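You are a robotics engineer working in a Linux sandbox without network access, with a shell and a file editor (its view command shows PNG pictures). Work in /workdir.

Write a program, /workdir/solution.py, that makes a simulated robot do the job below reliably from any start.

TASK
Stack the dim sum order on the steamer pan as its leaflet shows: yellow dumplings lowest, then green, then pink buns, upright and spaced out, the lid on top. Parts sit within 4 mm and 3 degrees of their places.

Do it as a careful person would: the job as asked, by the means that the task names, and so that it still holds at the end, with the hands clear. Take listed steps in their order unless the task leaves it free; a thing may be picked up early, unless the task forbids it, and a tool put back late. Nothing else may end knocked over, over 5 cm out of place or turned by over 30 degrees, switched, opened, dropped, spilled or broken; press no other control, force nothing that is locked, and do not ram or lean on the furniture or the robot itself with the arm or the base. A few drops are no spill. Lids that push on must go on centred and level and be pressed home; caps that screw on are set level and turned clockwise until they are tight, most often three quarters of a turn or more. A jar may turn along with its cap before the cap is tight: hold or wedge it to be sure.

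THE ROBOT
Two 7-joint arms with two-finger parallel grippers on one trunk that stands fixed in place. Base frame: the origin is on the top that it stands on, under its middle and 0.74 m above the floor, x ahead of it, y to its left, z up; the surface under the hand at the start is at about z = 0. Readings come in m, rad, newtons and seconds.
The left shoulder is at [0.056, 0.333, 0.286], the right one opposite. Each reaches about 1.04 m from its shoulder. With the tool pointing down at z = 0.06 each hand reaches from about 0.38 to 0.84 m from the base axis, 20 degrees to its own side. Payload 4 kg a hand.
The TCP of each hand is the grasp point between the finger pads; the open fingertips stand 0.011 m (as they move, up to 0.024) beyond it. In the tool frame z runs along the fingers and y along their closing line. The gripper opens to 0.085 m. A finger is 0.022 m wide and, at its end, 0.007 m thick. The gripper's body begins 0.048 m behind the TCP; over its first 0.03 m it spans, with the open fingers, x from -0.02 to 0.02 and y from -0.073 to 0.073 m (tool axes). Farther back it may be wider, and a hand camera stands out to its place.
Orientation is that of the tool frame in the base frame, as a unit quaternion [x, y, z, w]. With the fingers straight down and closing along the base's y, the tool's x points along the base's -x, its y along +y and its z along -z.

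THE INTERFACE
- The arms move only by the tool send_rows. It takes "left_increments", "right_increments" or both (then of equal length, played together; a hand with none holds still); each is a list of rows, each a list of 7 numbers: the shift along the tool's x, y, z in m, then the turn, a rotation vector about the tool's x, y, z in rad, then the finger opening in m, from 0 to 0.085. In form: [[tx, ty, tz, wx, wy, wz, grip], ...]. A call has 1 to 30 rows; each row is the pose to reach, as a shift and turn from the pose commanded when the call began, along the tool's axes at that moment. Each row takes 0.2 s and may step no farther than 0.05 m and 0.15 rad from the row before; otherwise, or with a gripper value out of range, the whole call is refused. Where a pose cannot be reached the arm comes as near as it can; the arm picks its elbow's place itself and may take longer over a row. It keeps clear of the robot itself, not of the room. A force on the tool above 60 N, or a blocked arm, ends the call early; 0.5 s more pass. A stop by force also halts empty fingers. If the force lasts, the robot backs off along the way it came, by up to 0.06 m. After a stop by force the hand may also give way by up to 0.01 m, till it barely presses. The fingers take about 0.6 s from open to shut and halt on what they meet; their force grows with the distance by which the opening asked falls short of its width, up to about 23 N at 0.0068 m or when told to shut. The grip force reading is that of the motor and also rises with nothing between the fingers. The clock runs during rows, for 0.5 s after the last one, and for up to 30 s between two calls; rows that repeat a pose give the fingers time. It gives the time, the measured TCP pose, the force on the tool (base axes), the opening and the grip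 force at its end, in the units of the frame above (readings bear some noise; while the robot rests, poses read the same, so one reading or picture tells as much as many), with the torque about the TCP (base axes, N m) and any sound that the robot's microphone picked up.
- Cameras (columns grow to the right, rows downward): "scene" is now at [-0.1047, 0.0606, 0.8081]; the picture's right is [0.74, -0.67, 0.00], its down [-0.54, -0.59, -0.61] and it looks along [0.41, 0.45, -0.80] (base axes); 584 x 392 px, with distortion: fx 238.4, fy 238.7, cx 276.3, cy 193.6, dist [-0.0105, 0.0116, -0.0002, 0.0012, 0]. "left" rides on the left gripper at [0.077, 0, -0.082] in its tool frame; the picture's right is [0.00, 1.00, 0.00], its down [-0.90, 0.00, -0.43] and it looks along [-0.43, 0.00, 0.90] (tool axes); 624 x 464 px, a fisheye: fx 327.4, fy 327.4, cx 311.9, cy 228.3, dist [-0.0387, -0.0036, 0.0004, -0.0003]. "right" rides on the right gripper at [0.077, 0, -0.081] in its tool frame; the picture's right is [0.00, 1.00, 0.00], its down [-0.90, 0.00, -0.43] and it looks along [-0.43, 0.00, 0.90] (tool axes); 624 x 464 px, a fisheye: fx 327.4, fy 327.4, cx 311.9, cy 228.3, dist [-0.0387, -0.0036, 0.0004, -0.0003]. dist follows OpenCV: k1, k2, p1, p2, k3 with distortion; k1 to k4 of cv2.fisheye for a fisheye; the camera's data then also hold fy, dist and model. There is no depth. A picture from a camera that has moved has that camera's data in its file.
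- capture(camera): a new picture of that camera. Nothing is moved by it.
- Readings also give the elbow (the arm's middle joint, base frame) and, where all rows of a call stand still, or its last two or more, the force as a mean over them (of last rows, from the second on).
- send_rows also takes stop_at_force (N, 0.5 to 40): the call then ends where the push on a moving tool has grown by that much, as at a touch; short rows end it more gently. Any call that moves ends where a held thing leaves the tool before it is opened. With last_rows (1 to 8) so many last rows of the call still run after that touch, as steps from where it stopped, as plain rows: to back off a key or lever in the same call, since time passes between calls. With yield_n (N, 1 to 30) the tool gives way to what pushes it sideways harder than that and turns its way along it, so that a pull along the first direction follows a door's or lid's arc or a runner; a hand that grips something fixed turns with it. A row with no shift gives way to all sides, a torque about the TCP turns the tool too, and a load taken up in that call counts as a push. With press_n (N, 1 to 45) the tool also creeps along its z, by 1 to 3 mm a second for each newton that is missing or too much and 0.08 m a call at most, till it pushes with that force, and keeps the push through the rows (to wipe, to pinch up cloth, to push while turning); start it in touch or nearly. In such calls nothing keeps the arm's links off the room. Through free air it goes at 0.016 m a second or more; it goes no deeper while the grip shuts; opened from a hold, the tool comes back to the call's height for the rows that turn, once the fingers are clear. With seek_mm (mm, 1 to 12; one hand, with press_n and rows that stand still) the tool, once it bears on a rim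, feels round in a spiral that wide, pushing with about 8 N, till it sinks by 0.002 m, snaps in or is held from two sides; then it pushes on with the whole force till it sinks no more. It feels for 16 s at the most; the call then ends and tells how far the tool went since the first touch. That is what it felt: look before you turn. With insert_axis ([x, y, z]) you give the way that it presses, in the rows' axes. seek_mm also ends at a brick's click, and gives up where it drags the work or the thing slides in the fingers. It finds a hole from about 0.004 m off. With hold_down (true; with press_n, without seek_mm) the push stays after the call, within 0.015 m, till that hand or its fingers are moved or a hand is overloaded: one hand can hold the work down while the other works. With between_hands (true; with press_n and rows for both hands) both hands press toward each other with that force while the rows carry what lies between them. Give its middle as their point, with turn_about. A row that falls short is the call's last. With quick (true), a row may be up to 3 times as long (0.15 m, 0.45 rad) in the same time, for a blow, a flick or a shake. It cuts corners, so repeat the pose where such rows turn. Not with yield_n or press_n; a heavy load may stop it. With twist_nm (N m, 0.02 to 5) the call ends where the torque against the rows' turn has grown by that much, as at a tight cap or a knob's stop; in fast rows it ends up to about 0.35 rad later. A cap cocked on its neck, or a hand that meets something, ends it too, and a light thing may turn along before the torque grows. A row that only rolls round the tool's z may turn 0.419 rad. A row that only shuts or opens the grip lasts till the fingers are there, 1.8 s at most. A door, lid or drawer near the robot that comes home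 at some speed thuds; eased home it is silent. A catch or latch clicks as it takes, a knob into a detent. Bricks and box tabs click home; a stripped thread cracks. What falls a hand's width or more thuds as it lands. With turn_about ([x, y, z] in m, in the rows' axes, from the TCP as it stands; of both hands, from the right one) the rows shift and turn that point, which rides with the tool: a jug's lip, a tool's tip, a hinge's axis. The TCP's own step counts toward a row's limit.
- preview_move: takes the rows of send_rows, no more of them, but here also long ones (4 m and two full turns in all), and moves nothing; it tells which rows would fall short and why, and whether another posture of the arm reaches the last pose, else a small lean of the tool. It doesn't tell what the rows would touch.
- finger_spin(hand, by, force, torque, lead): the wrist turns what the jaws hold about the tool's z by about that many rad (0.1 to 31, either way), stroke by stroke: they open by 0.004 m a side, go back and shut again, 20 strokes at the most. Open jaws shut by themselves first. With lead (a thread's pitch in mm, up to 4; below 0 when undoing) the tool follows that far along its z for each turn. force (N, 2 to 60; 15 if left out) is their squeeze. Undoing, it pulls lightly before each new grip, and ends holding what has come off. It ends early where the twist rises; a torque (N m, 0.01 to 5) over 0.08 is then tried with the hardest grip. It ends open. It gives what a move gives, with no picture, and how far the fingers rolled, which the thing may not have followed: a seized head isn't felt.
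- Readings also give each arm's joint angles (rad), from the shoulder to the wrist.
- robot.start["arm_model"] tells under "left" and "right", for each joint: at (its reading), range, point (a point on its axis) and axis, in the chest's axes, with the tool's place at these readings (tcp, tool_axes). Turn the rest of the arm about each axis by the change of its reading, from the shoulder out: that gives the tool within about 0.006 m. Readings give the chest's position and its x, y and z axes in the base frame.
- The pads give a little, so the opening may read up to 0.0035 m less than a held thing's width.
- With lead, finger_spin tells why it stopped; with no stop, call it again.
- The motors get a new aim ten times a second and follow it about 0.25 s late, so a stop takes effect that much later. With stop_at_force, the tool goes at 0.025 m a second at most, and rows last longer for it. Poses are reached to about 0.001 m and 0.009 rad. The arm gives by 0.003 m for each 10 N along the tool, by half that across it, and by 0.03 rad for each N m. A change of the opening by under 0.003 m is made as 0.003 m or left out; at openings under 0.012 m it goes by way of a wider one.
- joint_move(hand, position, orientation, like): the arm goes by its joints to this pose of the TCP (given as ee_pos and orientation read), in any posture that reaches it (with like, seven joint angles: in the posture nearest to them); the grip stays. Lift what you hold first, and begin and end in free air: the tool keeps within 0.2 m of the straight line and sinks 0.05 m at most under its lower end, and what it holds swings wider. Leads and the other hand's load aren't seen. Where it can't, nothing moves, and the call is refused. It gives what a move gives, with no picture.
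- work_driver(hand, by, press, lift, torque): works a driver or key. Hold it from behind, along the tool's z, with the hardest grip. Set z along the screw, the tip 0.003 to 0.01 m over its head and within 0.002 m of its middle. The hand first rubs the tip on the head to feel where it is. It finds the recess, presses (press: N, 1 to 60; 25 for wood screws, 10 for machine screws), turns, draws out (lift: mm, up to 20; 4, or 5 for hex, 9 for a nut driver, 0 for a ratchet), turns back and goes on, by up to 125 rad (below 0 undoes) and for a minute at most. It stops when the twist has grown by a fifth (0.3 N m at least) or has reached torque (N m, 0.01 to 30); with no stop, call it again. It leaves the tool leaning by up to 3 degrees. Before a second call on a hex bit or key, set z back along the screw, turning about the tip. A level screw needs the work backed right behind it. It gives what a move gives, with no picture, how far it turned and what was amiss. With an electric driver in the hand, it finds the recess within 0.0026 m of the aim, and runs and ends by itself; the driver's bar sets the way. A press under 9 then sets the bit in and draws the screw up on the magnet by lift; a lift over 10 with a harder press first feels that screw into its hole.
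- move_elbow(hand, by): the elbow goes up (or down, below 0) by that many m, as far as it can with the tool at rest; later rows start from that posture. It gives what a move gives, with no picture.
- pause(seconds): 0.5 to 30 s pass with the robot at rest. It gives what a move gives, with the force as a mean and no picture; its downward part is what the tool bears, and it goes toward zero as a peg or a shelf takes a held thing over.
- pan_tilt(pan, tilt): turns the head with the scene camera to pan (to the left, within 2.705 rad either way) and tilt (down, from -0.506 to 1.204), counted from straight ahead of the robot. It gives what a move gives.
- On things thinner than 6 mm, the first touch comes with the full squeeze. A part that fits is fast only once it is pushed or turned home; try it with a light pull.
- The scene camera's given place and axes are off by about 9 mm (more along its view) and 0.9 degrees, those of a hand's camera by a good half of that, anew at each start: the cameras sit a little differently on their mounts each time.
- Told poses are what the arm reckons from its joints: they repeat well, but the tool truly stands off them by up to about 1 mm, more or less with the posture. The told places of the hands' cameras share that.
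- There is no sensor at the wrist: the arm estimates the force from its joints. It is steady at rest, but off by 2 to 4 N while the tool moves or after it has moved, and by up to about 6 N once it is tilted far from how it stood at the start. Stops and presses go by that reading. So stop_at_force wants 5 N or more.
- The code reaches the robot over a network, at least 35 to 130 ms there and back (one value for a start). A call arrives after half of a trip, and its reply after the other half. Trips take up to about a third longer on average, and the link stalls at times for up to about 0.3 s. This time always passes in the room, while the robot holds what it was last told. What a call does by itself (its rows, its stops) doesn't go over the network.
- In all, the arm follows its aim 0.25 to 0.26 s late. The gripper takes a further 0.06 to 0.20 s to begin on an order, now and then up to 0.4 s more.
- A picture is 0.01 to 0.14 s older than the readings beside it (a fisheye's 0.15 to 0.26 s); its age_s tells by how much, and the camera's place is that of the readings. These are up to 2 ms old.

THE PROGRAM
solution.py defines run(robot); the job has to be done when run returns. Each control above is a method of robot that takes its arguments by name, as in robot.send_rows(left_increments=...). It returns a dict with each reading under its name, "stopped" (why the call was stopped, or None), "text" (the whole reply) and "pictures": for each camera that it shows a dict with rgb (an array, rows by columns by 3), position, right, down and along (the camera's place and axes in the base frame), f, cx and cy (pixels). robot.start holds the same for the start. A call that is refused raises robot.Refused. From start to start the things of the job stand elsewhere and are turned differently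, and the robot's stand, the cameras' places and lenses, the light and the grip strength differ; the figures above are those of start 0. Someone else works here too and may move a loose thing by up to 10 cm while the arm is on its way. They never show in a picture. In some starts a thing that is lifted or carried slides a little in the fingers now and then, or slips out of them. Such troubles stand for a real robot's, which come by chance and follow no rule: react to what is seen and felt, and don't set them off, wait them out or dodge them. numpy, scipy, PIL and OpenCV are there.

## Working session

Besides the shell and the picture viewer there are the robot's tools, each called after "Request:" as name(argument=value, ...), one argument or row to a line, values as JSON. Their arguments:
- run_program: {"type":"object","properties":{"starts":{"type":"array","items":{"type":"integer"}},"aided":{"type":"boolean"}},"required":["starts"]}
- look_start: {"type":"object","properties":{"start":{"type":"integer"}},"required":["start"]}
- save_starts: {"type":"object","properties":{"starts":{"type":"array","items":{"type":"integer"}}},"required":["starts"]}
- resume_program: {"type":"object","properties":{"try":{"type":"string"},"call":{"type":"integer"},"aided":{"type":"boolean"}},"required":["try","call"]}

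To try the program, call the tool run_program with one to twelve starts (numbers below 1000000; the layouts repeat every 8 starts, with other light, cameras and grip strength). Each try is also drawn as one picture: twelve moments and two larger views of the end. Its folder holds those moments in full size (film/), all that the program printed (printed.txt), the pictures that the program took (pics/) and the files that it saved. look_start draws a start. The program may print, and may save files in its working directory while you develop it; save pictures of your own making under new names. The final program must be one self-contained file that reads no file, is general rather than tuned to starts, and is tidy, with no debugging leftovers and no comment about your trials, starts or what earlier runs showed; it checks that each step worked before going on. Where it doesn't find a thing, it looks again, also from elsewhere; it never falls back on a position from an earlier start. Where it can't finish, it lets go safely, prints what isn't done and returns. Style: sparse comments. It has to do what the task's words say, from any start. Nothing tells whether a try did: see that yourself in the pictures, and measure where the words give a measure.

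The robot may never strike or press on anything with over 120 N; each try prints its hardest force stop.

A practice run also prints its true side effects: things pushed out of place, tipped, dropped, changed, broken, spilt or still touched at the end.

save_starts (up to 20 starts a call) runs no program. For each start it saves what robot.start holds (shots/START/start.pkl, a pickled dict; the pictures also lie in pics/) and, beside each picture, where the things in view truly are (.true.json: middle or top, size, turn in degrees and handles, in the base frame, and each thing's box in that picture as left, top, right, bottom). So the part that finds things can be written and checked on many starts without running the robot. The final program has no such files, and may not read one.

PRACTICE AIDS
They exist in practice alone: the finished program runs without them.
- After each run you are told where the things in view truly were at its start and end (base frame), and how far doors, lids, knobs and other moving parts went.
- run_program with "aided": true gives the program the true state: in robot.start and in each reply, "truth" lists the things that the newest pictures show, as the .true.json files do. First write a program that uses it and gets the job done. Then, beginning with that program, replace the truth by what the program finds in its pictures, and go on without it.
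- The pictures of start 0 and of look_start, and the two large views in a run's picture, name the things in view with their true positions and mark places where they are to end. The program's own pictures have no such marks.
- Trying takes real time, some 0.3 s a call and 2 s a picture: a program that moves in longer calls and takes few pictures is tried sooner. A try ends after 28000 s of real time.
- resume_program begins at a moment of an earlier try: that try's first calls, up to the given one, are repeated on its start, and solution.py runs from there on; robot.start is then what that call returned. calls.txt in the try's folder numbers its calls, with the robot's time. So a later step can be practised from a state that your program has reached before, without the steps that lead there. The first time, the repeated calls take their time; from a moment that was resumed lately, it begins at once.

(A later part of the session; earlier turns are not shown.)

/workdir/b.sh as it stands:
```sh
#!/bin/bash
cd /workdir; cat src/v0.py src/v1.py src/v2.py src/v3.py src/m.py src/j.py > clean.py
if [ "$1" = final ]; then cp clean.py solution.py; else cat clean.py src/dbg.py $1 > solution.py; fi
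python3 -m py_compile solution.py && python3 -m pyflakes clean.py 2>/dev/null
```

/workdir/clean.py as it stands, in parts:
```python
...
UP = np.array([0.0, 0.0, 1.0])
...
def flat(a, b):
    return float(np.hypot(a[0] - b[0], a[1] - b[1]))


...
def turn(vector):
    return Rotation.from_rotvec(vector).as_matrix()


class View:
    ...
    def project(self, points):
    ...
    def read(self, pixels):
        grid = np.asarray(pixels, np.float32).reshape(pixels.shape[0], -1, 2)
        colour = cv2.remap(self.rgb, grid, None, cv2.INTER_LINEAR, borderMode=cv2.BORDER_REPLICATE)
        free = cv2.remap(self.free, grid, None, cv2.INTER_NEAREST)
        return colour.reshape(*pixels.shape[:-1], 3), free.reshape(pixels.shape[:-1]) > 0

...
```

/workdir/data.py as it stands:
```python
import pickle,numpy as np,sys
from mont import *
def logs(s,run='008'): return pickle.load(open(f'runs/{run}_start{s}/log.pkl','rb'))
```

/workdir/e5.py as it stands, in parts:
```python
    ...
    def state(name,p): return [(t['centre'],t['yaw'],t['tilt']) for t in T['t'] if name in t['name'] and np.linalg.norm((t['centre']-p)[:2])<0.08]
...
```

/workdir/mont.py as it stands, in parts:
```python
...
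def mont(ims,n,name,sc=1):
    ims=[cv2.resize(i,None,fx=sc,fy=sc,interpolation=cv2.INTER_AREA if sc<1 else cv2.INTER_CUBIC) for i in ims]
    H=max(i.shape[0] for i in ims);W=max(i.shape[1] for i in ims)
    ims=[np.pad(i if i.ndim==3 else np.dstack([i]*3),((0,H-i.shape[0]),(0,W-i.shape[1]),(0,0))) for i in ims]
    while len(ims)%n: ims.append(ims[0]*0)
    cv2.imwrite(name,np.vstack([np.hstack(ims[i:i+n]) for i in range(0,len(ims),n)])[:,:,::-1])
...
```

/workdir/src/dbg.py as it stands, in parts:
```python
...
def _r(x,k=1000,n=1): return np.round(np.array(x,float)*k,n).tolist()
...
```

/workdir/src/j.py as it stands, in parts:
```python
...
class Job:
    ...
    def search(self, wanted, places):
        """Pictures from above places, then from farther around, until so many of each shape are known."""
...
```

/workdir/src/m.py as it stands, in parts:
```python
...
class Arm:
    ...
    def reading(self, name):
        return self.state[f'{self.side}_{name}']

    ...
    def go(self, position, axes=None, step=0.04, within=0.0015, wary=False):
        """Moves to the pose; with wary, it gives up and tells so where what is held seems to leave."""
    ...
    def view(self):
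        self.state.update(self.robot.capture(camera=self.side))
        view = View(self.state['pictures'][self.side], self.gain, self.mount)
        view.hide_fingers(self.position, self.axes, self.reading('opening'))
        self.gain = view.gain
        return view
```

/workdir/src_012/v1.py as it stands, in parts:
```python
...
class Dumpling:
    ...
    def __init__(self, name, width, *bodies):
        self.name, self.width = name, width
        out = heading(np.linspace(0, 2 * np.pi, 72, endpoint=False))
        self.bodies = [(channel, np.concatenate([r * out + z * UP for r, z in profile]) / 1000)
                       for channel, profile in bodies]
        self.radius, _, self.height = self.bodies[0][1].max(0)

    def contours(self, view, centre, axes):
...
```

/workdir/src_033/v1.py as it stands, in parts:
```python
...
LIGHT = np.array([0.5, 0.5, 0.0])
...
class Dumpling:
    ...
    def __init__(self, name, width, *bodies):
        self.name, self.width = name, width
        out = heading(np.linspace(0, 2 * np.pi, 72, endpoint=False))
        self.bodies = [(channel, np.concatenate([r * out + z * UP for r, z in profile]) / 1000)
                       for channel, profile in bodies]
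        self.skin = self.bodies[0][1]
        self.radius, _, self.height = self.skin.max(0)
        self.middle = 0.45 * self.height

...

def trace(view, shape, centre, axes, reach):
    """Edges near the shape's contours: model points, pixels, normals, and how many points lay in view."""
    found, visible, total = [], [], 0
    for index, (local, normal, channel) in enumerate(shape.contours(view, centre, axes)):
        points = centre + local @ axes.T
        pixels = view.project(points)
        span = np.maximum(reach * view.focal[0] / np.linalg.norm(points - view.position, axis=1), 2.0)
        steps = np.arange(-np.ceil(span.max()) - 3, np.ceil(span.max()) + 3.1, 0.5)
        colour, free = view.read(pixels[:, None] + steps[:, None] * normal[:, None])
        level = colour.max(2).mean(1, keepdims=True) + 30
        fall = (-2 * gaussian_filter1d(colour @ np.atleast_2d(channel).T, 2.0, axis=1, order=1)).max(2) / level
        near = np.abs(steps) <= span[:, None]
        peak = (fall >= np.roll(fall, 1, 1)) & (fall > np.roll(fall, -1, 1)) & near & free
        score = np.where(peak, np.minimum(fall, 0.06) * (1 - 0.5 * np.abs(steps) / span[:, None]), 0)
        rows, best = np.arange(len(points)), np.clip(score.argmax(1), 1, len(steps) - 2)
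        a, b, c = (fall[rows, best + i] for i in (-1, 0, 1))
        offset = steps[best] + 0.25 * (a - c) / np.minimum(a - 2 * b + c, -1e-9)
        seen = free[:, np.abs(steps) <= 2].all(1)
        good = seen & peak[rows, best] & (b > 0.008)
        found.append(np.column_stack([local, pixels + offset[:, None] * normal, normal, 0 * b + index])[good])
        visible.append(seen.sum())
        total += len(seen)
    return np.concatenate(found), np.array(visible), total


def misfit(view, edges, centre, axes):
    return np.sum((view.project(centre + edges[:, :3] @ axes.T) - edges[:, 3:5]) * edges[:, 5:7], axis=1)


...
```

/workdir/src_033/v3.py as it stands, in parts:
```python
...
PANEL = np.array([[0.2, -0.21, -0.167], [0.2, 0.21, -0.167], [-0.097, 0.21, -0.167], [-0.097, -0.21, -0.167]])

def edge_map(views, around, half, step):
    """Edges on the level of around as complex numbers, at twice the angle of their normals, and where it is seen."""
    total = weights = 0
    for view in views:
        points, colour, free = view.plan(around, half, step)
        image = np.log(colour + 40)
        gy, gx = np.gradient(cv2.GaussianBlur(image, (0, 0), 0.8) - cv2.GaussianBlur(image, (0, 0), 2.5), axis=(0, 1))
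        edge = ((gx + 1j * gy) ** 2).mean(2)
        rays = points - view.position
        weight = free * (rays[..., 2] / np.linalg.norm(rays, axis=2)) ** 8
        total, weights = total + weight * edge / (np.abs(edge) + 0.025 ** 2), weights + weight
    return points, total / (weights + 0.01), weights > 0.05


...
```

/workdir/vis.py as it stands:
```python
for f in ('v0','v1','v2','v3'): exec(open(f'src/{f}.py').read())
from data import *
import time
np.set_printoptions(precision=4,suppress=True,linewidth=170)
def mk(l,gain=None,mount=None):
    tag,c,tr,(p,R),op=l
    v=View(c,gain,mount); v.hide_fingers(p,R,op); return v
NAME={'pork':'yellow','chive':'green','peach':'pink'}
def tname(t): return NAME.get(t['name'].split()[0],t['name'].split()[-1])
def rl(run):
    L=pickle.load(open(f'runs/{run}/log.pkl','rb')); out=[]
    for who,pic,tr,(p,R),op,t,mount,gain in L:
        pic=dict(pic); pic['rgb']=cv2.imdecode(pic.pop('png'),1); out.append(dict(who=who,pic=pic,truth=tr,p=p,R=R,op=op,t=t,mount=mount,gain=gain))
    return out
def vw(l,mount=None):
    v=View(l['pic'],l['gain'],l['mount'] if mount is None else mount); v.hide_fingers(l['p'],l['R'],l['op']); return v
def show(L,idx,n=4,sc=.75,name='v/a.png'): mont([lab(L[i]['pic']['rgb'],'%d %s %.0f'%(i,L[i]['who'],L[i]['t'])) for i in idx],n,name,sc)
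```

Request:
run_program(
  starts=[67,69,77,10,8,33,44,47],
  aided=true,
)

```text
start 67: the program ran to its end; ended at 625 s after 486 calls; force stops 0; side effects: none; picture: runs/040_start67/film.png
truly, at the start (base frame, m): dim sum basket middle [0.574, 0.185, 0.04], turned 80.0 degrees; pork dumpling middle [0.702, 0.686, 0.03], turned 80.0 degrees; pork dumpling middle [0.655, 0.77, 0.03], turned 130.0 degrees; pork dumpling middle [0.594, 0.781, 0.03], turned 180.0 degrees; pork dumpling middle [0.458, 0.731, 0.03], turned -130.0 degrees; dim sum basket middle [0.401, 0.207, 0.04], turned 80.0 degrees; chive dumpling middle [0.716, 0.759, 0.032], turned 80.0 degrees; chive dumpling middle [0.58, 0.709, 0.032], turned 130.0 degrees; chive dumpling middle [0.472, 0.803, 0.032], turned 180.0 degrees; dim sum basket middle [0.432, 0.379, 0.04], turned 80.0 degrees; peach bun middle [0.641, 0.697, 0.034], turned 80.0 degrees; peach bun middle [0.519, 0.72, 0.034], turned 130.0 degrees; peach bun middle [0.533, 0.792, 0.034], turned 180.0 degrees; dim sum lid middle [0.466, 0.581, 0.042], turned 80.0 degrees; staff t-shirt middle [0.278, -0.023, 0.044], its own corners (two of the hem, then the upper outer ends) [[0.372, -0.031, 0.004], [0.264, -0.04, 0.002], [0.38, 0.09, 0.012], [0.336, -0.094, 0.001]], the middle of its top edge [0.175, 0.029, 0.005], 12% lying open; dim sum leaflet middle [0.248, 0.59, 0.133], turned 79.0 degrees
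truly, at the end (base frame, m): dim sum basket middle [0.596, 0.459, 0.122], turned 79.0 degrees; dim sum basket middle [0.596, 0.461, 0.171], turned 80.0 degrees; dim sum basket middle [0.597, 0.46, 0.073], turned 80.0 degrees; dim sum lid middle [0.597, 0.461, 0.222], turned 80.0 degrees; steamer pan middle [0.596, 0.461, 0.032], turned 80.0 degrees; dim sum board middle [0.537, 0.471, 0.006], turned 80.0 degrees; dim sum tray middle [0.587, 0.745, 0.018], turned 80.0 degrees; dim sum leaflet middle [0.248, 0.59, 0.133], turned 79.0 degrees
The order is stacked.
end t 625.1 calls 362 pics 117 elbow 0.098

start 69: the program ran to its end; ended at 475 s after 249 calls; force stops 0; side effects: none; picture: runs/040_start69/film.png
truly, at the start (base frame, m): dim sum basket middle [0.602, 0.106, 0.04], turned 78.0 degrees; pork dumpling middle [0.738, 0.605, 0.03], turned 79.0 degrees; pork dumpling middle [0.692, 0.689, 0.03], turned 129.0 degrees; pork dumpling middle [0.631, 0.702, 0.03], turned 179.0 degrees; pork dumpling middle [0.495, 0.653, 0.03], turned -131.0 degrees; dim sum basket middle [0.428, 0.13, 0.04], turned 79.0 degrees; chive dumpling middle [0.753, 0.677, 0.032], turned 79.0 degrees; chive dumpling middle [0.617, 0.629, 0.032], turned 129.0 degrees; chive dumpling middle [0.51, 0.726, 0.032], turned 179.0 degrees; dim sum basket middle [0.461, 0.302, 0.04], turned 79.0 degrees; peach bun middle [0.677, 0.617, 0.034], turned 79.0 degrees; peach bun middle [0.556, 0.641, 0.034], turned 129.0 degrees; peach bun middle [0.57, 0.714, 0.034], turned 179.0 degrees; dim sum lid middle [0.5, 0.504, 0.042], turned 79.0 degrees; staff t-shirt middle [0.301, -0.097, 0.044], its own corners (two of the hem, then the upper outer ends) [[0.395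, -0.107, 0.004], [0.287, -0.113, 0.002], [0.405, 0.014, 0.012], [0.358, -0.169, 0.001]], the middle of its top edge [0.199, -0.043, 0.005], 12% lying open; dim sum leaflet middle [0.564, 0.353, 0.089], turned 130.0 degrees
truly, at the end (base frame, m): dim sum basket middle [0.602, 0.106, 0.04], turned 78.0 degrees; pork dumpling middle [0.738, 0.605, 0.03], turned 79.0 degrees; pork dumpling middle [0.692, 0.689, 0.03], turned 129.0 degrees; pork dumpling middle [0.631, 0.702, 0.03], turned 179.0 degrees; dim sum basket middle [0.428, 0.13, 0.04], turned 79.0 degrees; chive dumpling middle [0.753, 0.677, 0.032], turned 79.0 degrees; chive dumpling middle [0.617, 0.629, 0.032], turned 129.0 degrees; dim sum basket middle [0.461, 0.302, 0.04], turned 79.0 degrees; peach bun middle [0.677, 0.617, 0.034], turned 79.0 degrees; peach bun middle [0.556, 0.641, 0.034], turned 129.0 degrees; peach bun middle [0.57, 0.714, 0.034], turned 179.0 degrees; dim sum lid middle [0.5, 0.504, 0.042], turned 79.0 degrees; steamer pan middle [0.628, 0.381, 0.032], turned 79.0 degrees; dim sum board middle [0.569, 0.393, 0.006], turned 79.0 degrees; folded staff t-shirt middle [0.414, -0.383, 0.029], turned 80.0 degrees
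The leaflet lies on the parts; it is laid aside.
Trying again: not found: basket, yellow, green
Trying again: not found: basket, yellow, green
Not done: the whole order (not found: basket, yellow, green).
end t 475.2 calls 140 pics 102 elbow 0.102

start 77: the program ran to its end; ended at 760 s after 545 calls; force stops 0; side effects: none; picture: runs/040_start77/film.png
truly, at the start (base frame, m): dim sum basket middle [0.601, 0.106, 0.04], turned 78.0 degrees; pork dumpling middle [0.738, 0.605, 0.03], turned 79.0 degrees; pork dumpling middle [0.692, 0.69, 0.03], turned 129.0 degrees; pork dumpling middle [0.631, 0.702, 0.03], turned 179.0 degrees; pork dumpling middle [0.495, 0.653, 0.03], turned -131.0 degrees; dim sum basket middle [0.428, 0.13, 0.04], turned 79.0 degrees; chive dumpling middle [0.616, 0.629, 0.032], turned 129.0 degrees; chive dumpling middle [0.509, 0.726, 0.032], turned 179.0 degrees; dim sum basket middle [0.461, 0.302, 0.04], turned 79.0 degrees; peach bun middle [0.677, 0.617, 0.034], turned 79.0 degrees; peach bun middle [0.556, 0.641, 0.034], turned 129.0 degrees; peach bun middle [0.57, 0.714, 0.034], turned 179.0 degrees; dim sum lid middle [0.5, 0.504, 0.042], turned 79.0 degrees; dim sum leaflet middle [0.564, 0.354, 0.089], turned 130.0 degrees; staff t-shirt middle [0.301, -0.097, 0.044], its own corners (two of the hem, then the upper outer ends) [[0.395, -0.106, 0.004], [0.287, -0.113, 0.002], [0.405, 0.014, 0.012], [0.358, -0.169, 0.001]], the middle of its top edge [0.199, -0.043, 0.005], 12% lying open; dim sum board middle [0.569, 0.393, 0.006], turned 79.0 degrees
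truly, at the end (base frame, m): dim sum basket middle [0.628, 0.381, 0.122], turned 79.0 degrees; dim sum basket middle [0.628, 0.382, 0.171], turned 79.0 degrees; dim sum basket middle [0.629, 0.382, 0.073], turned 79.0 degrees; dim sum lid middle [0.628, 0.381, 0.222], turned 78.0 degrees; steamer pan middle [0.628, 0.381, 0.032], turned 79.0 degrees; dim sum board middle [0.569, 0.393, 0.006], turned 79.0 degrees; dim sum tray middle [0.624, 0.665, 0.018], turned 79.0 degrees; folded staff t-shirt middle [0.414, -0.383, 0.029], turned 80.0 degrees
The leaflet lies on the parts; it is laid aside.
The order is stacked.
end t 760.2 calls 399 pics 136 elbow 0.122

start 10: the program ran to its end; ended at 596 s after 458 calls; force stops 0; side effects: none; picture: runs/040_start10/film.png
truly, at the start (base frame, m): dim sum basket middle [0.581, 0.152, 0.04], turned 78.0 degrees; pork dumpling middle [0.725, 0.649, 0.03], turned 78.0 degrees; pork dumpling middle [0.68, 0.734, 0.03], turned 128.0 degrees; pork dumpling middle [0.619, 0.747, 0.03], turned 178.0 degrees; pork dumpling middle [0.482, 0.701, 0.03], turned -132.0 degrees; dim sum basket middle [0.409, 0.179, 0.04], turned 78.0 degrees; chive dumpling middle [0.74, 0.721, 0.032], turned 78.0 degrees; chive dumpling middle [0.604, 0.675, 0.032], turned 128.0 degrees; chive dumpling middle [0.498, 0.773, 0.032], turned 178.0 degrees; dim sum basket middle [0.445, 0.35, 0.04], turned 78.0 degrees; peach bun middle [0.664, 0.662, 0.034], turned 78.0 degrees; peach bun middle [0.543, 0.688, 0.034], turned 128.0 degrees; peach bun middle [0.558, 0.76, 0.034], turned 178.0 degrees; dim sum lid middle [0.485, 0.551, 0.042], turned 78.0 degrees; folded staff t-shirt middle [0.388, -0.334, 0.029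], turned 79.0 degrees; folded staff t-shirt middle [0.395, -0.329, 0.01], turned 77.0 degrees
truly, at the end (base frame, m): dim sum basket middle [0.612, 0.426, 0.122], turned 78.0 degrees; dim sum basket middle [0.611, 0.426, 0.171], turned 78.0 degrees; dim sum basket middle [0.611, 0.427, 0.073], turned 78.0 degrees; dim sum lid middle [0.612, 0.427, 0.222], turned 78.0 degrees; steamer pan middle [0.612, 0.427, 0.032], turned 78.0 degrees; dim sum board middle [0.553, 0.439, 0.006], turned 78.0 degrees; dim sum tray middle [0.611, 0.711, 0.018], turned 78.0 degrees; dim sum leaflet middle [0.256, 0.579, 0.133], turned 84.0 degrees
The order is stacked.
end t 595.5 calls 332 pics 119 elbow 0.120

start 8: the program ran to its end; ended at 549 s after 449 calls; force stops 0; side effects: none; picture: runs/040_start8/film.png
truly, at the start (base frame, m): dim sum basket middle [0.548, 0.223, 0.04], turned 82.0 degrees; pork dumpling middle [0.657, 0.729, 0.03], turned 82.0 degrees; pork dumpling middle [0.606, 0.811, 0.03], turned 132.0 degrees; pork dumpling middle [0.544, 0.82, 0.03], turned -178.0 degrees; pork dumpling middle [0.411, 0.764, 0.03], turned -128.0 degrees; dim sum basket middle [0.375, 0.238, 0.04], turned 82.0 degrees; chive dumpling middle [0.667, 0.803, 0.032], turned 82.0 degrees; chive dumpling middle [0.534, 0.747, 0.032], turned 132.0 degrees; chive dumpling middle [0.421, 0.837, 0.032], turned -178.0 degrees; dim sum basket middle [0.399, 0.411, 0.04], turned 82.0 degrees; peach bun middle [0.595, 0.738, 0.034], turned 82.0 degrees; peach bun middle [0.472, 0.755, 0.034], turned 132.0 degrees; peach bun middle [0.483, 0.828, 0.034], turned -178.0 degrees; dim sum lid middle [0.424, 0.614, 0.042], turned 82.0 degrees; staff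 t-shirt middle [0.261, 0.004, 0.044], its own corners (two of the hem, then the upper outer ends) [[0.356, -0.001, 0.004], [0.248, -0.014, 0.002], [0.359, 0.121, 0.012], [0.322, -0.065, 0.001]], the middle of its top edge [0.156, 0.051, 0.005], 12% lying open; dim sum leaflet middle [0.221, 0.59, 0.133], turned 82.0 degrees
truly, at the end (base frame, m): dim sum basket middle [0.56, 0.499, 0.122], turned 82.0 degrees; dim sum basket middle [0.56, 0.498, 0.171], turned 82.0 degrees; dim sum basket middle [0.559, 0.5, 0.073], turned 82.0 degrees; dim sum lid middle [0.559, 0.499, 0.222], turned 82.0 degrees; steamer pan middle [0.56, 0.5, 0.032], turned 82.0 degrees; dim sum board middle [0.5, 0.508, 0.006], turned 82.0 degrees; dim sum leaflet middle [0.221, 0.59, 0.133], turned 82.0 degrees; dim sum tray middle [0.539, 0.783, 0.018], turned 82.0 degrees
The order is stacked.
end t 549.1 calls 329 pics 114 elbow 0.100

start 33: the program ran to its end; ended at 554 s after 440 calls; force stops 0; side effects: none; picture: runs/040_start33/film.png
truly, at the start (base frame, m): dim sum basket middle [0.23, -0.228, 0.04], turned 33.0 degrees; pork dumpling middle [0.681, 0.025, 0.03], turned 33.0 degrees; pork dumpling middle [0.708, 0.118, 0.03], turned 83.0 degrees; pork dumpling middle [0.674, 0.169, 0.03], turned 133.0 degrees; pork dumpling middle [0.544, 0.232, 0.03], turned -177.0 degrees; dim sum basket middle [0.125, -0.088, 0.04], turned 33.0 degrees; chive dumpling middle [0.742, 0.066, 0.032], turned 33.0 degrees; chive dumpling middle [0.612, 0.129, 0.032], turned 83.0 degrees; chive dumpling middle [0.606, 0.273, 0.032], turned 133.0 degrees; dim sum basket middle [0.271, 0.008, 0.04], turned 33.0 degrees; peach bun middle [0.646, 0.077, 0.034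], turned 33.0 degrees; peach bun middle [0.578, 0.18, 0.034], turned 83.0 degrees; peach bun middle [0.64, 0.221, 0.034], turned 133.0 degrees; dim sum lid middle [0.441, 0.123, 0.042], turned 33.0 degrees; dim sum leaflet middle [0.338, 0.31, 0.133], turned 37.0 degrees; dim sum tray middle [0.643, 0.149, 0.018], turned 33.0 degrees
truly, at the end (base frame, m): dim sum basket middle [0.443, -0.054, 0.122], turned 33.0 degrees; dim sum basket middle [0.444, -0.054, 0.171], turned 33.0 degrees; dim sum basket middle [0.445, -0.054, 0.073], turned 33.0 degrees; dim sum lid middle [0.444, -0.054, 0.222], turned 34.0 degrees; steamer pan middle [0.444, -0.054, 0.032], turned 33.0 degrees; dim sum board middle [0.411, -0.004, 0.006], turned 33.0 degrees; dim sum tray middle [0.643, 0.149, 0.018], turned 33.0 degrees; dim sum leaflet middle [0.338, 0.31, 0.133], turned 37.0 degrees
The order is stacked.
end t 553.5 calls 317 pics 115 elbow 0.104

start 44: the program ran to its end; ended at 604 s after 464 calls; force stops 0; side effects: none; picture: runs/040_start44/film.png
truly, at the start (base frame, m): dim sum basket middle [0.572, 0.184, 0.04], turned 78.0 degrees; pork dumpling middle [0.716, 0.681, 0.03], turned 78.0 degrees; pork dumpling middle [0.671, 0.766, 0.03], turned 128.0 degrees; pork dumpling middle [0.611, 0.779, 0.03], turned 178.0 degrees; pork dumpling middle [0.474, 0.733, 0.03], turned -132.0 degrees; dim sum basket middle [0.4, 0.211, 0.04], turned 78.0 degrees; chive dumpling middle [0.732, 0.753, 0.032], turned 78.0 degrees; chive dumpling middle [0.595, 0.707, 0.032], turned 128.0 degrees; chive dumpling middle [0.489, 0.805, 0.032], turned 178.0 degrees; dim sum basket middle [0.436, 0.382, 0.04], turned 78.0 degrees; peach bun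 middle [0.656, 0.694, 0.034], turned 78.0 degrees; peach bun middle [0.534, 0.72, 0.034], turned 128.0 degrees; peach bun middle [0.55, 0.792, 0.034], turned 178.0 degrees; dim sum lid middle [0.476, 0.583, 0.042], turned 78.0 degrees; dim sum leaflet middle [0.259, 0.617, 0.133], turned 72.0 degrees; staff t-shirt middle [0.27, -0.015, 0.044], its own corners (two of the hem, then the upper outer ends) [[0.364, -0.026, 0.004], [0.255, -0.031, 0.002], [0.375, 0.095, 0.012], [0.325, -0.088, 0.001]], the middle of its top edge [0.168, 0.04, 0.005], 12% lying open
truly, at the end (base frame, m): dim sum basket middle [0.603, 0.458, 0.122], turned 78.0 degrees; dim sum basket middle [0.604, 0.458, 0.171], turned 78.0 degrees; dim sum basket middle [0.603, 0.458, 0.073], turned 78.0 degrees; dim sum lid middle [0.603, 0.459, 0.222], turned 78.0 degrees; steamer pan middle [0.603, 0.458, 0.032], turned 78.0 degrees; dim sum board middle [0.544, 0.471, 0.006], turned 78.0 degrees; dim sum tray middle [0.603, 0.743, 0.018], turned 78.0 degrees; dim sum leaflet middle [0.259, 0.617, 0.133], turned 72.0 degrees
The order is stacked.
end t 603.9 calls 345 pics 113 elbow 0.128

start 47: the program ran to its end; ended at 556 s after 441 calls; force stops 0; side effects: none; picture: runs/040_start47/film.png
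truly, at the start (base frame, m): dim sum basket middle [0.269, -0.226, 0.04], turned 35.0 degrees; pork dumpling middle [0.713, 0.04, 0.03], turned 35.0 degrees; pork dumpling middle [0.738, 0.133, 0.03], turned 85.0 degrees; pork dumpling middle [0.703, 0.184, 0.03], turned 135.0 degrees; pork dumpling middle [0.571, 0.243, 0.03], turned -175.0 degrees; dim sum basket middle [0.161, -0.089, 0.04], turned 35.0 degrees; chive dumpling middle [0.774, 0.082, 0.032], turned 35.0 degrees; chive dumpling middle [0.642, 0.141, 0.032], turned 85.0 degrees; chive dumpling middle [0.632, 0.285, 0.032], turned 135.0 degrees; dim sum basket middle [0.304, 0.011, 0.04], turned 35.0 degrees; peach bun middle [0.677, 0.09, 0.034], turned 35.0 degrees; peach bun middle [0.606, 0.192, 0.034], turned 85.0 degrees; peach bun middle [0.667, 0.234, 0.034], turned 135.0 degrees; dim sum lid middle [0.471, 0.131, 0.042], turned 35.0 degrees; dim sum leaflet middle [0.338, 0.308, 0.133], turned 37.0 degrees; dim sum tray middle [0.672, 0.162, 0.018], turned 35.0 degrees
truly, at the end (base frame, m): dim sum basket middle [0.479, -0.045, 0.122], turned 35.0 degrees; dim sum basket middle [0.479, -0.045, 0.171], turned 35.0 degrees; dim sum basket middle [0.48, -0.046, 0.073], turned 35.0 degrees; dim sum lid middle [0.48, -0.046, 0.222], turned 34.0 degrees; steamer pan middle [0.479, -0.046, 0.032], turned 35.0 degrees; dim sum board middle [0.444, 0.003, 0.006], turned 35.0 degrees; dim sum tray middle [0.672, 0.162, 0.018], turned 35.0 degrees; dim sum leaflet middle [0.338, 0.308, 0.133], turned 37.0 degrees
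The order is stacked.
end t 556.2 calls 319 pics 117 elbow 0.117
```

```bash
cd /workdir; cp -r src src_040; python3 ev.py 040; cat > gr.py <<'E'
import glob,sys,re,numpy as np
G=[]
for r in sys.argv[1:]:
  for f in sorted(glob.glob(f'runs/{r}_*/notes.txt')):
    for l in open(f):
        w=l.split()
        if 'GRIP' in l:
            seq=[float(x.strip('!')) for x in w[6:]]; felt=float(w[3]); true=float(w[5]) if w[5]!='None' else felt
            G.append((felt-true,true-seq[-1],len(seq)))
            if '!' in l or true-seq[-1]<.7 or len(seq)>6: print(f[5:-10],l.strip())
        elif not re.search('mount|survey|STACKED|filled',l): print(f[5:-10],l.strip()[:170])
G=np.array(G); print(len(G),'felt err',G[:,0].mean().round(2),G[:,0].std().round(2),'compression',G[:,1].mean().round(2),G[:,1].std().round(2),G[:,1].min().round(1),G[:,1].max().round(1),'calls',G[:,2].mean().round(1))
E
python3 gr.py 040; python3 - <<'E'
exec(open('vis.py').read())
L=rl('040_start69')
print([t for l in L[17:34] for t in l['truth'] if 'leaflet' in t['name']][:1])
show(L,sorted(range(17,34),key=lambda i:flat(L[i]['p'],[.4,.6]))[:6],3,.7)
E
```

```text
040_start8     b1(-1,+0|+0) b2(+0,-1|+0) b3(+0,-2|+0) lid(-1,-1|+0) y4 2.3/1.7 t0 g3 1.0/2.0 t0 p3 2.4/2.3 t0
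040_start10    b1(-1,+0|+0) b2(+0,-1|+0) b3(-1,-1|+0) lid(+0,+0|+0) y4 0.8/1.4 t0 g3 1.2/1.2 t0 p3 1.5/1.6 t0
040_start33    b1(+1,+0|+0) b2(-1,+0|+0) b3(+0,+0|+0) lid(+0,+0|+1) y4 1.6/1.8 t0 g3 1.7/2.2 t0 p3 0.8/0.8 t0
040_start44    b1(+0,+0|+0) b2(+0,+0|+0) b3(+1,+0|+0) lid(+0,+1|+0) y4 1.4/1.4 t0 g3 0.6/0.6 t0 p3 1.4/1.5 t0
040_start47    b1(+1,+0|+0) b2(+0,+1|+0) b3(+0,+1|+0) lid(+1,+0|-1) y4 1.2/0.8 t0 g3 1.0/1.0 t0 p3 1.1/1.0 t0
040_start67    b1(+1,-1|+0) b2(+0,-2|-1) b3(+0,+0|+0) lid(+1,+0|+0) y4 1.3/1.3 t0 g3 1.8/1.4 t0 p3 0.4/0.4 t0
040_start69    
040_start77    b1(+1,+1|+0) b2(+0,+0|+0) b3(+0,+1|+0) lid(+0,+0|-1) y4 2.0/1.0 t0 g3 1.5/1.5 t0 p3 1.6/1.8 t0
040_start10 126.8   GRIP felt 32.5 true 31.9 39.7 33.6 31.3
040_start10 298.8   GRIP felt 37.7 true 37.1 45.1 39.3 36.7
040_start10 514.3 pink moved from [542.0, 689.0, 16.0] tilt 0.00
040_start10 515.1 pink moved from [543.0, 689.0, 16.0] tilt 0.01
040_start33 243.7   loose basket ([-2.4, -2.4, -3.3], [1.1, 1.7], 34.1, 's0.92') true-est [1.4, 1.9, 3.3] yaw 33.0 tilt 0
040_start33 248.5   loose basket ([-2.5, -2.2, -3.3], [0.9, 1.6], 34.8, 's0.88') true-est [1.1, 1.6, 3.5] yaw 33.0 tilt 0
040_start33 291.4   GRIP felt 38.6 true 38.4 45.1 39.1 43.2 40.4 45.1 39.1 43.2 40.4 37.6
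040_start44 111.2   GRIP felt 33.0 true 32.5 39.7 33.5 37.5 34.8 39.7 33.5 37.5 34.8 32.1
040_start44 156.5   GRIP felt 32.7 true 32.3 39.2 34.3 39.2 33.2 38.3 34.3 39.2 33.2 30.5
040_start44 226.8   GRIP felt 32.2 true 31.4 39.7 33.5 30.8
040_start44 294.2   GRIP felt 37.8 true 37.1 45.1 39.2 36.5
040_start44 301.4    holds True true-est [0.6, 1.2, -2.4] yaw 96.0 tilt 1 op -0.4
040_start44 336.7   GRIP felt 38.8 true 38.0 45.1 40.5 45.1 39.2 44.3 40.5 45.1 39.2 36.7
040_start44 386.4   GRIP felt 38.9 true 38.0 45.1 40.5 45.1 39.2 43.2 40.5 45.1 40.5 37.5
040_start44 466.1   GRIP felt 41.3 true 40.9 50.0 42.9 48.1 42.1 42.1 42.1 39.2
040_start67 128.4   GRIP felt 32.7 true 31.7 39.2 34.4 39.2 33.2 37.2 34.4 39.2 33.2 30.8
040_start67 267.1   loose basket ([0.5, -2.8, -4.1], [0.2, 2.3], 81.3, 's0.93') true-est [-1.2, 1.8, 3.1] yaw 80.0 tilt 1
040_start67 352.2   GRIP felt 38.7 true 38.3 45.2 40.4 45.2 39.2 44.4 40.4 45.2 39.2 36.4
040_start67 470.4   GRIP felt 42.1 true 41.0 49.2 43.2 40.4
040_start67 472.4    holds True true-est [0.3, -1.4, -3.3] yaw 82.0 tilt 7 op -0.1
040_start67 478.2    holds True true-est [-0.7, -0.7, -3.5] yaw 53.0 tilt 6 op -0.1
040_start67 479.9    holds True true-est [-1.0, -0.3, -3.2] yaw 53.0 tilt 7 op -0.1
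040_start67 535.3 pink moved from [520.0, 720.0, 16.0] tilt 0.01
040_start67 536.1 pink moved from [519.0, 720.0, 16.0] tilt 0.01
040_start67 557.2   GRIP felt 42.7 true 42.2 49.2 44.4 49.2 43.2 48.4 44.4 49.2 43.2 40.4
040_start69 103.4 STOP stopped in row 1 (left hand): the held thing left the tool; the comman rows 11 grip 0.0 0.0
040_start69 178.9 UNWIND left [-0.0, 0.63, 0.05, 0.95, -0.2, 1.08, 0.35]
040_start69 330.7 UNWIND left [0.16, 0.62, 0.11, 0.98, -0.03, 1.05, -0.07]
040_start77 117.7 touch True [-0.5, 0.0, 6.2] [2.3, -0.1, 1.6]
040_start77 278.1   GRIP felt 32.9 true 31.5 39.1 34.6 39.1 33.1 37.2 34.6 39.1 34.6 34.6 34.6 31.2
040_start77 280.2    holds False true-est [-1.5, -0.5, -50.4] yaw 132.0 tilt 0 op -0.2
040_start77 280.2 yellow missed from [692.0, 689.0, 16.0] tilt 0.30
040_start77 298.7   GRIP felt 32.8 true 31.4 39.1 34.6 39.1 33.1 37.2 34.6 39.1 33.1 30.4
040_start77 346.2   GRIP felt 32.1 true 31.6 38.0 32.7 36.9 33.8 38.0 32.7 36.9 32.7 30.4
040_start77 659.6   GRIP felt 41.6 true 41.0 49.0 43.3 48.3 42.6 42.6 42.6 39.5
040_start8 205.8   GRIP felt 32.5 true 31.7 31.3
040_start8 340.2   GRIP felt 37.8 true 37.3 45.1 39.3 36.7
71 felt err 0.34 0.36 compression 1.17 0.38 0.3 1.9 calls 3.8
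[{'name': 'dim sum leaflet', 'centre': [0.389, 0.666, 0.063], 'size': [0.42, 0.193, 0.265], 'yaw': 93.0, 'tilt': 104, 'foot_top_z': [-0.063, 0.188]}]
```

View /workdir/v/a.png

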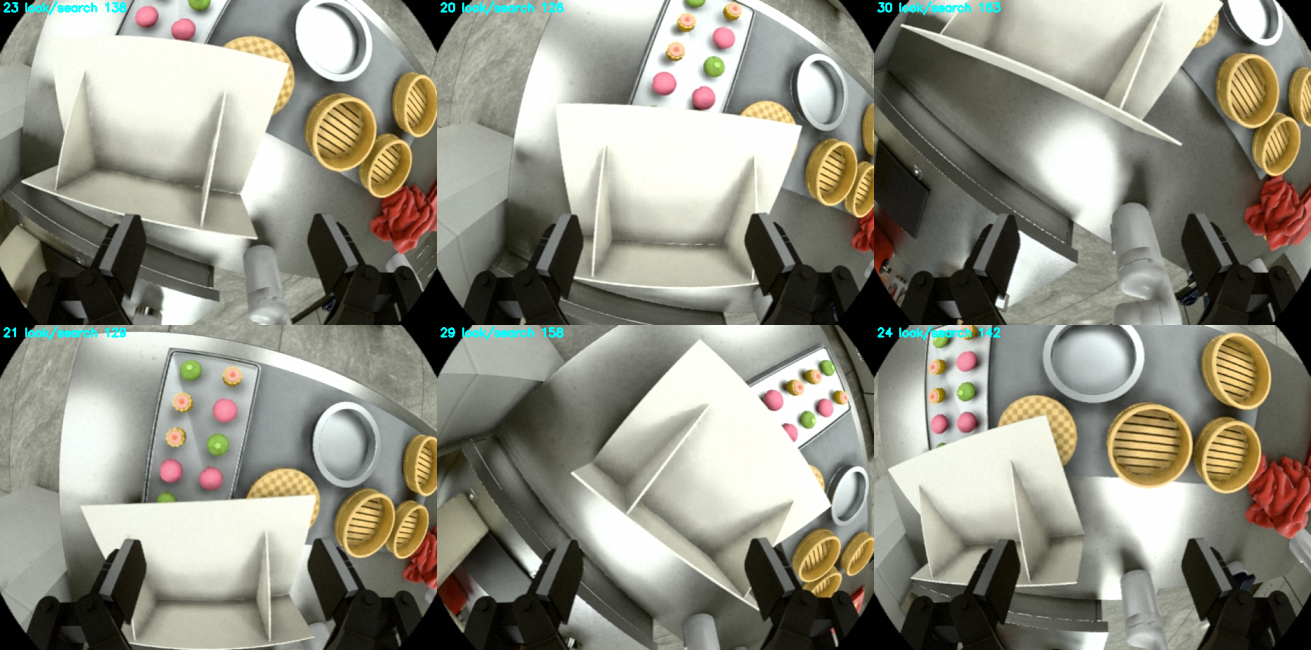

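```bash
cd /workdir; awk '$2>85 && $2<108' runs/040_start69/calls.txt | tr '\n' ';'; cat > e25.py <<'E'

def run(robot):
    job=Job(robot); arm=job.arms[0]; arm.grip=0
    def rd(tag):
        arm.view(); t=[t for t in job.state['truth'] if 'leaflet' in t['name']]
        print(tag,job.state['time_s'],'op %.1f'%(arm.reading('opening')*1e3),'F',arm.reading('grip_force'),t and (_r((t[0]['centre']-arm.position)@arm.axes,n=0),t[0]['tilt'],t[0]['foot_top_z']))
    rd('start'); p,A=arm.position,arm.axes
    arm.go(p+.04*UP,A,.012,within=.004); rd('up')
    for i in range(1,8):
        ok=arm.go(p+.04*UP+np.array([-.02,.05,0])*i,turn(-.1*i*UP)@A,.02,within=.004,wary=True); rd(ok)
        if not ok: break
E
./b.sh e25.py
```

```text
44 89.4 s send_rows;45 91.0 s move_elbow;46 93.6 s send_rows;47 96.0 s send_rows;48 97.8 s send_rows;49 102.8 s send_rows;50 103.4 s send_rows;51 105.0 s send_rows;52 106.4 s send_rows;53 107.7 s send_rows;
```

Request:
resume_program(
  try="040_start69",
  call=46,
  aided=true,
)

```text
start 69: the program ran to its end; ended at 108 s after 17 calls; force stops 0; side effects: dimsum leaflet is still touched; picture: runs/041_start69/film.png
truly, at the start (base frame, m): dim sum basket middle [0.602, 0.106, 0.04], turned 78.0 degrees; pork dumpling middle [0.738, 0.605, 0.03], turned 79.0 degrees; pork dumpling middle [0.692, 0.689, 0.03], turned 129.0 degrees; pork dumpling middle [0.631, 0.702, 0.03], turned 179.0 degrees; pork dumpling middle [0.495, 0.653, 0.03], turned -131.0 degrees; dim sum basket middle [0.428, 0.13, 0.04], turned 79.0 degrees; chive dumpling middle [0.753, 0.677, 0.032], turned 79.0 degrees; chive dumpling middle [0.617, 0.629, 0.032], turned 129.0 degrees; chive dumpling middle [0.51, 0.726, 0.032], turned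 179.0 degrees; dim sum basket middle [0.461, 0.302, 0.04], turned 79.0 degrees; peach bun middle [0.677, 0.617, 0.034], turned 79.0 degrees; peach bun middle [0.556, 0.641, 0.034], turned 129.0 degrees; peach bun middle [0.57, 0.714, 0.034], turned 179.0 degrees; dim sum lid middle [0.5, 0.504, 0.042], turned 79.0 degrees; staff t-shirt middle [0.301, -0.097, 0.044], its own corners (two of the hem, then the upper outer ends) [[0.395, -0.107, 0.004], [0.287, -0.113, 0.002], [0.405, 0.014, 0.012], [0.358, -0.169, 0.001]], the middle of its top edge [0.199, -0.043, 0.005], 12% lying open; dim sum leaflet middle [0.564, 0.353, 0.089], turned 130.0 degrees
truly, at the end (base frame, m): dim sum basket middle [0.601, 0.106, 0.04], turned 78.0 degrees; pork dumpling middle [0.738, 0.605, 0.03], turned 79.0 degrees; pork dumpling middle [0.692, 0.689, 0.03], turned 129.0 degrees; pork dumpling middle [0.631, 0.702, 0.03], turned 179.0 degrees; dim sum basket middle [0.428, 0.13, 0.04], turned 79.0 degrees; chive dumpling middle [0.753, 0.677, 0.032], turned 79.0 degrees; chive dumpling middle [0.617, 0.629, 0.032], turned 129.0 degrees; dim sum basket middle [0.461, 0.302, 0.04], turned 79.0 degrees; peach bun middle [0.677, 0.617, 0.034], turned 79.0 degrees; peach bun middle [0.556, 0.641, 0.034], turned 129.0 degrees; dim sum lid middle [0.5, 0.503, 0.042], turned 79.0 degrees; dim sum leaflet middle [0.428, 0.657, 0.105], turned 90.0 degrees; dim sum tray middle [0.624, 0.665, 0.018], turned 79.0 degrees; dim sum board middle [0.569, 0.393, 0.006], turned 79.0 degrees; folded staff t-shirt middle [0.414, -0.383, 0.029], turned 80.0 degrees; steamer pan middle [0.628, 0.381, 0.032], turned 79.0 degrees
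start 93.6 op 60.5 F 0.1 ([1.0, -131.0, 81.0], 120, [-0.062, 0.239])
up 95.5 op 2.7 F 20.4 ([0.0, -130.0, 108.0], 121, [-0.045, 0.256])
True 97.2 op 2.7 F 20.8 ([1.0, -130.0, 108.0], 120, [-0.045, 0.255])
True 99.0 op 2.7 F 20.9 ([1.0, -131.0, 107.0], 121, [-0.047, 0.256])
True 100.7 op 2.7 F 20.3 ([1.0, -131.0, 108.0], 120, [-0.046, 0.255])
True 102.5 op 2.7 F 20.8 ([1.0, -131.0, 108.0], 120, [-0.046, 0.257])
True 104.2 op 2.7 F 21.0 ([0.0, -130.0, 108.0], 120, [-0.046, 0.256])
True 106.0 op 2.7 F 20.8 ([0.0, -131.0, 108.0], 120, [-0.048, 0.256])
True 107.8 op 2.7 F 20.7 ([1.0, -131.0, 108.0], 120, [-0.046, 0.256])
```

```bash
cd /workdir; grep -H "lost\|held thing\|missed" runs/0[1-4]*/notes.txt | sed 's/runs.//; s/.notes.txt//; s/stopped in //; s/(left hand): the held thing left the tool; the comm.\?.\?//' | cut -c1-110 | grep -v "^03[89]\|^019\|^020\|^02[34]" | head -60; grep -l "stacked\|Not done" runs/*/printed.txt | wc -l; cat e17.py | sed -n 10,60p | cut -c1-200
```

```text
012_start10: 148.1 STOP row 6  rows 6 grip 29.4 29.6
012_start38: 148.4 STOP row 5  rows 5 grip 29.4 29.7
012_start41: 403.3 STOP row 3  rows 7 grip 38.9 34.4
012_start41: 404.9 pink missed from [646.0, 77.0, 16.0] tilt 0.20 sq 0.002 
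012_start41: 478.4 STOP row 6  rows 7 grip 37.9 37.6
012_start41: 479.2 pink missed from [577.0, 180.0, 16.0] tilt 0.01 sq 0.003 
012_start43:  98.1 STOP row 6  rows 15 grip 29.4 29.5
012_start43: 148.7 STOP row 7  rows 7 grip 29.4 29.5
012_start43: 402.9 pink missed from [519.0, 720.0, 16.0] tilt 0.00 sq 0.002 
012_start43: 421.3 STOP row 5  rows 5 grip 37.9 36.4
021_start47: 321.4 STOP row 10 rows 12 grip 0.0 0.0
021_start51: 141.6 yellow missed from [593.0, 782.0, 16.0] tilt 0.10 sq 0.065 
029_start55: 131.7 yellow missed from [713.0, 40.0, 16.0] tilt 0.20 sq 0.065 
029_start60: 411.4 STOP row 2  rows 7 grip 39.5 39.9
029_start63: 157.7 STOP row 13 rows 17 grip 30.7 30.0
034_start64: 439.2 pink missed from [595.0, 739.0, 16.0] tilt 0.15 sq 0.065 
034_start65: 163.6 STOP row 7  rows 7 grip 30.4 30.0
034_start67: 121.7 yellow missed from [656.0, 771.0, 16.0] tilt 0.30 sq 0.065 
034_start67: 164.8 yellow missed from [703.0, 686.0, 16.0] tilt 0.30 sq 0.065 
034_start67: 328.5 STOP row 1  rows 7 grip 36.3 37.2
034_start67: 330.3 green missed from [716.0, 759.0, 16.0] tilt 0.40 sq 0.065 
034_start69: 101.1 STOP row 16 rows 22 grip 0.0 0.0
034_start70: 234.0 yellow missed from [471.0, 672.0, 16.0] tilt 0.00 sq 0.065 
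034_start73: 170.7 yellow missed from [708.0, 118.0, 16.0] tilt 0.15 sq 0.065 
034_start75: 442.7 STOP row 8  rows 8 grip 39.7 39.1
034_start77: 232.0 yellow missed from [738.0, 604.0, 16.0] tilt 0.25 sq 0.065 
034_start77: 311.5 yellow missed from [631.0, 702.0, 16.0] tilt 0.15 sq 0.065 
034_start77: 327.8 STOP row 1  rows 4 grip 30.6 30.4
040_start69: 103.4 STOP row 1  rows 11 grip 0.0 0.0
040_start77: 280.2 yellow missed from [692.0, 689.0, 16.0] tilt 0.30 
58
        u=min([u for u in job.state['truth'] if _name(u)==k.name],key=lambda u:flat(u['centre'],f.centre))
        if flat(u['centre'],f.centre)>.005 or u['tilt']>3 or any(.001<flat(w['centre'],u['centre'])<.055 for w in job.state['truth'] if _name(w) in('yellow','green','pink')): continue
        p=job.pinch(k,at(u['centre'],.016),A); job.loose.remove(f)
        arm.go(p,A,.012,within=.0007); arm.set_grip(k.width*.935+.006,1); arm.nudge(); arm.nudge(); arm.go(p+.05*UP,A,.012,within=.004)
        w=i%5; H=top[2]-.044+rng.uniform(.04,.068)+.027
        goal=at(top+.034*heading(rng.uniform(0,6.3)),H) if w in(0,3) else p+rng.uniform(.03,.06)*UP if w==1 else at(p+(top-p)*rng.uniform(.15,.7),H)
        job.travel(goal,A,.03); arm.go(goal,A@turn([0,rng.uniform(.3,.9)*(1 if A[2,2]<-.97 else .6),0]),within=.03); arm.set_grip(k.width+.012); robot.pause(seconds=2); job.look(at(goal,.03),.3)
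        known=[t.centre for t in job.loose if t.shape is k]
        us=[u for u in job.state['truth'] if _name(u)==k.name and all(flat(u['centre'],c)>.012 for c in known)]
        if not us: _p(job,k.name,w,'gone'); continue
        u=min(us,key=lambda u:flat(u['centre'],goal)); c=np.array(u['centre']); _p(job,'DROP',k.name,w,'rolled %.0f'%(flat(c,goal)*1e3),'z %.0f'%(c[2]*1e3),'tilt',u['tilt'],'yaw',u['yaw'],u['size'])
        job.loose.append(Thing(k,c-.016*UP))
        if u['tilt']>8:
            s=arm.side_of_twist()
            for tw in(1.9*s,0,-1.9*s): job.look(c,.17,tw,rng.choice([-.4,0,.4]))
    except Exception: print(traceback.format_exc()[-400:])
    open('notes.txt','w').write('\n'.join(OUT)+'\n'); pickle.dump(LOG,open('log.pkl','wb'))
```

```bash
cd /workdir; python3 - <<'E'
def sub(f,a,b,n=1):
    s=open(f).read(); assert s.count(a)>=1,(f,a); open(f,'w').write(s.replace(a,b) if n==0 else s.replace(a,b,n))
sub('src/v1.py',"""        self.skin = self.bodies[0][1]
        self.radius, _, self.height = self.skin.max(0)
""","""        self.radius, _, self.height = self.bodies[0][1].max(0)
""")
sub('src/v1.py',"def trace(",'''class Plates:
    """A light thing made of flat plates, each given by its corners."""

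    def __init__(self, *plates):
        self.plates = np.array(plates)
        self.radius, self.middle = np.abs(self.plates).max(), self.plates[..., 2].mean()

    def contours(self, view, centre, axes):
        for corners in self.plates:
            local = np.linspace(corners, np.roll(corners, 1, 0), 16)[1:-1]
            tangent = np.gradient(view.project(centre + local @ axes.T), axis=0).reshape(-1, 2)
            side = np.sign(np.linalg.det(centre + corners[:3] @ axes.T - view.position))
            normal = side * tangent[:, ::-1] * [-1, 1] / np.linalg.norm(tangent, axis=1, keepdims=True)
            yield local.reshape(-1, 3), normal, LIGHT


def trace(''')
s=open('src/v1.py').read().rstrip('\n')+'''


def fit_pose(views, shape, centre, axes, reaches):
    """A shape's pose from several pictures: the share of its contours that they show, its place and its axes."""
    def moved(x):
        turned = turn(x[3:] / 1000 / shape.radius) @ axes
        return centre + x[:3] / 1000 + shape.middle * (axes - turned)[:, 2], turned

    def residual(x):
        return np.concatenate([misfit(view, edges, *moved(x)) for view, edges in zip(views, found)] + [0.05 * x])

    for reach in reaches:
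        found, visible, _ = zip(*(trace(view, shape, centre, axes, reach) for view in views))
        x = least_squares(residual, np.zeros(6), loss='cauchy', f_scale=400 * reach, xtol=1e-2, ftol=1e-3).x
        close = np.exp(-(residual(x)[:-6] / (800 * reach)) ** 2).sum()
        centre, axes = moved(x)
    return close / max(np.sum(visible), 30 * len(views)), centre, axes
'''
open('src/v1.py','w').write(s)
sub('src/v3.py',"\n\n\ndef edge_map","\nSTAND = Plates(PANEL, [[0, -0.21, 0], [0, 0.21, 0], *PANEL[2:]])\n\n\ndef edge_map")
E
cat > t40.py <<'E'
exec(open('vis.py').read())
ims=[]; rng=np.random.default_rng(0)
for run,idx,g in (('034_start69',range(34,51),([.43,.546,.28],22)),('040_start69',range(17,34),([.31,.66,.28],3)),('040_start69',range(17),([.513,.311,.28],40)),('040_start77',range(17),([.513,.311,.28],40)),('033_start5',range(17),([.513,.311,.28],40))):
    L=rl(run); V=[vw(L[i]) for i in idx]; V=sorted(V,key=lambda v:flat(v.position,g[0]))[:5]
    for rep in range(4):
        e=np.array(g[0])+rng.normal(0,.012,3); y=np.radians(g[1]+rng.normal(0,2)); t0=time.time()
        F=[fit_pose(V,STAND,e-drop*UP,turn(y*UP)@turn([0,-pitch,0]),(.03,.02,.012,.007,.005)) for drop,pitch in ((.04,0),(.07,.12),(.09,.24))]
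        s,c,A=max(F,key=lambda f:f[0]); print(run,np.round([f[0] for f in F],2),c,np.degrees(Rotation.from_matrix(A).as_euler('ZYX')).round(1),'%.1fs'%(time.time()-t0))
    for v in V[:2]:
        im=np.array(v.picture['rgb']).copy()
        for loc,n,_ in STAND.contours(v,c,A):
            for u,m in zip(v.project(c+loc@A.T),n): cv2.line(im,tuple(map(int,u)),tuple(map(int,u+8*m)),(255,0,0),2)
        ims.append(im)
mont(ims[:6],3,'v/a.png',.7)
E
python3 t40.py
```

```text
034_start69 [0.52 0.58 0.39] [0.413  0.5509 0.2331] [25.9 -8.8 -9.4] 0.4s
034_start69 [0.49 0.64 0.39] [0.4093 0.5568 0.2327] [ 25.8  -9.  -10.7] 0.4s
034_start69 [0.62 0.64 0.38] [0.4084 0.5581 0.2322] [ 25.8  -9.2 -11.1] 0.4s
034_start69 [0.33 0.65 0.39] [0.4081 0.5584 0.232 ] [ 25.8  -9.2 -11.2] 0.4s
040_start69 [0.4 0.7 0.7] [0.2897 0.6555 0.2058] [  3.2 -15.7   0.1] 0.3s
040_start69 [0.37 0.7  0.62] [0.2897 0.6555 0.2057] [  3.1 -15.6   0.1] 0.4s
040_start69 [0.69 0.7  0.47] [0.2897 0.6555 0.2057] [  3.1 -15.7   0.1] 0.4s
040_start69 [0.37 0.7  0.63] [0.2897 0.6555 0.2057] [  3.1 -15.6   0.1] 0.4s
040_start69 [0.68 0.65 0.29] [0.5133 0.3098 0.2547] [40.3  0.3 -0.6] 0.4s
040_start69 [0.68 0.66 0.25] [0.5133 0.3098 0.2547] [40.3  0.3 -0.6] 0.4s
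040_start69 [0.68 0.67 0.26] [0.5133 0.3098 0.2547] [40.3  0.3 -0.6] 0.3s
040_start69 [0.67 0.65 0.31] [0.5132 0.3098 0.2546] [40.4  0.3 -0.6] 0.4s
040_start77 [0.55 0.41 0.32] [0.5129 0.3107 0.2407] [39.7  0.2 -0.7] 0.4s
040_start77 [0.54 0.27 0.34] [0.5131 0.3105 0.2408] [39.7  0.1 -0.6] 0.4s
040_start77 [0.54 0.3  0.34] [0.5131 0.3105 0.2408] [39.7  0.1 -0.6] 0.4s
040_start77 [0.54 0.54 0.33] [0.5131 0.3105 0.2408] [39.7  0.1 -0.6] 0.4s
033_start5 [0.56 0.56 0.3 ] [0.5201 0.3153 0.2554] [39.8  0.7  0.7] 0.4s
033_start5 [0.49 0.56 0.27] [0.52   0.3154 0.2556] [39.8  0.7  0.7] 0.4s
033_start5 [0.56 0.56 0.36] [0.5201 0.3152 0.2556] [39.8  0.7  0.7] 0.4s
033_start5 [0.56 0.24 0.24] [0.5201 0.3153 0.2555] [39.8  0.7  0.7] 0.4s
```

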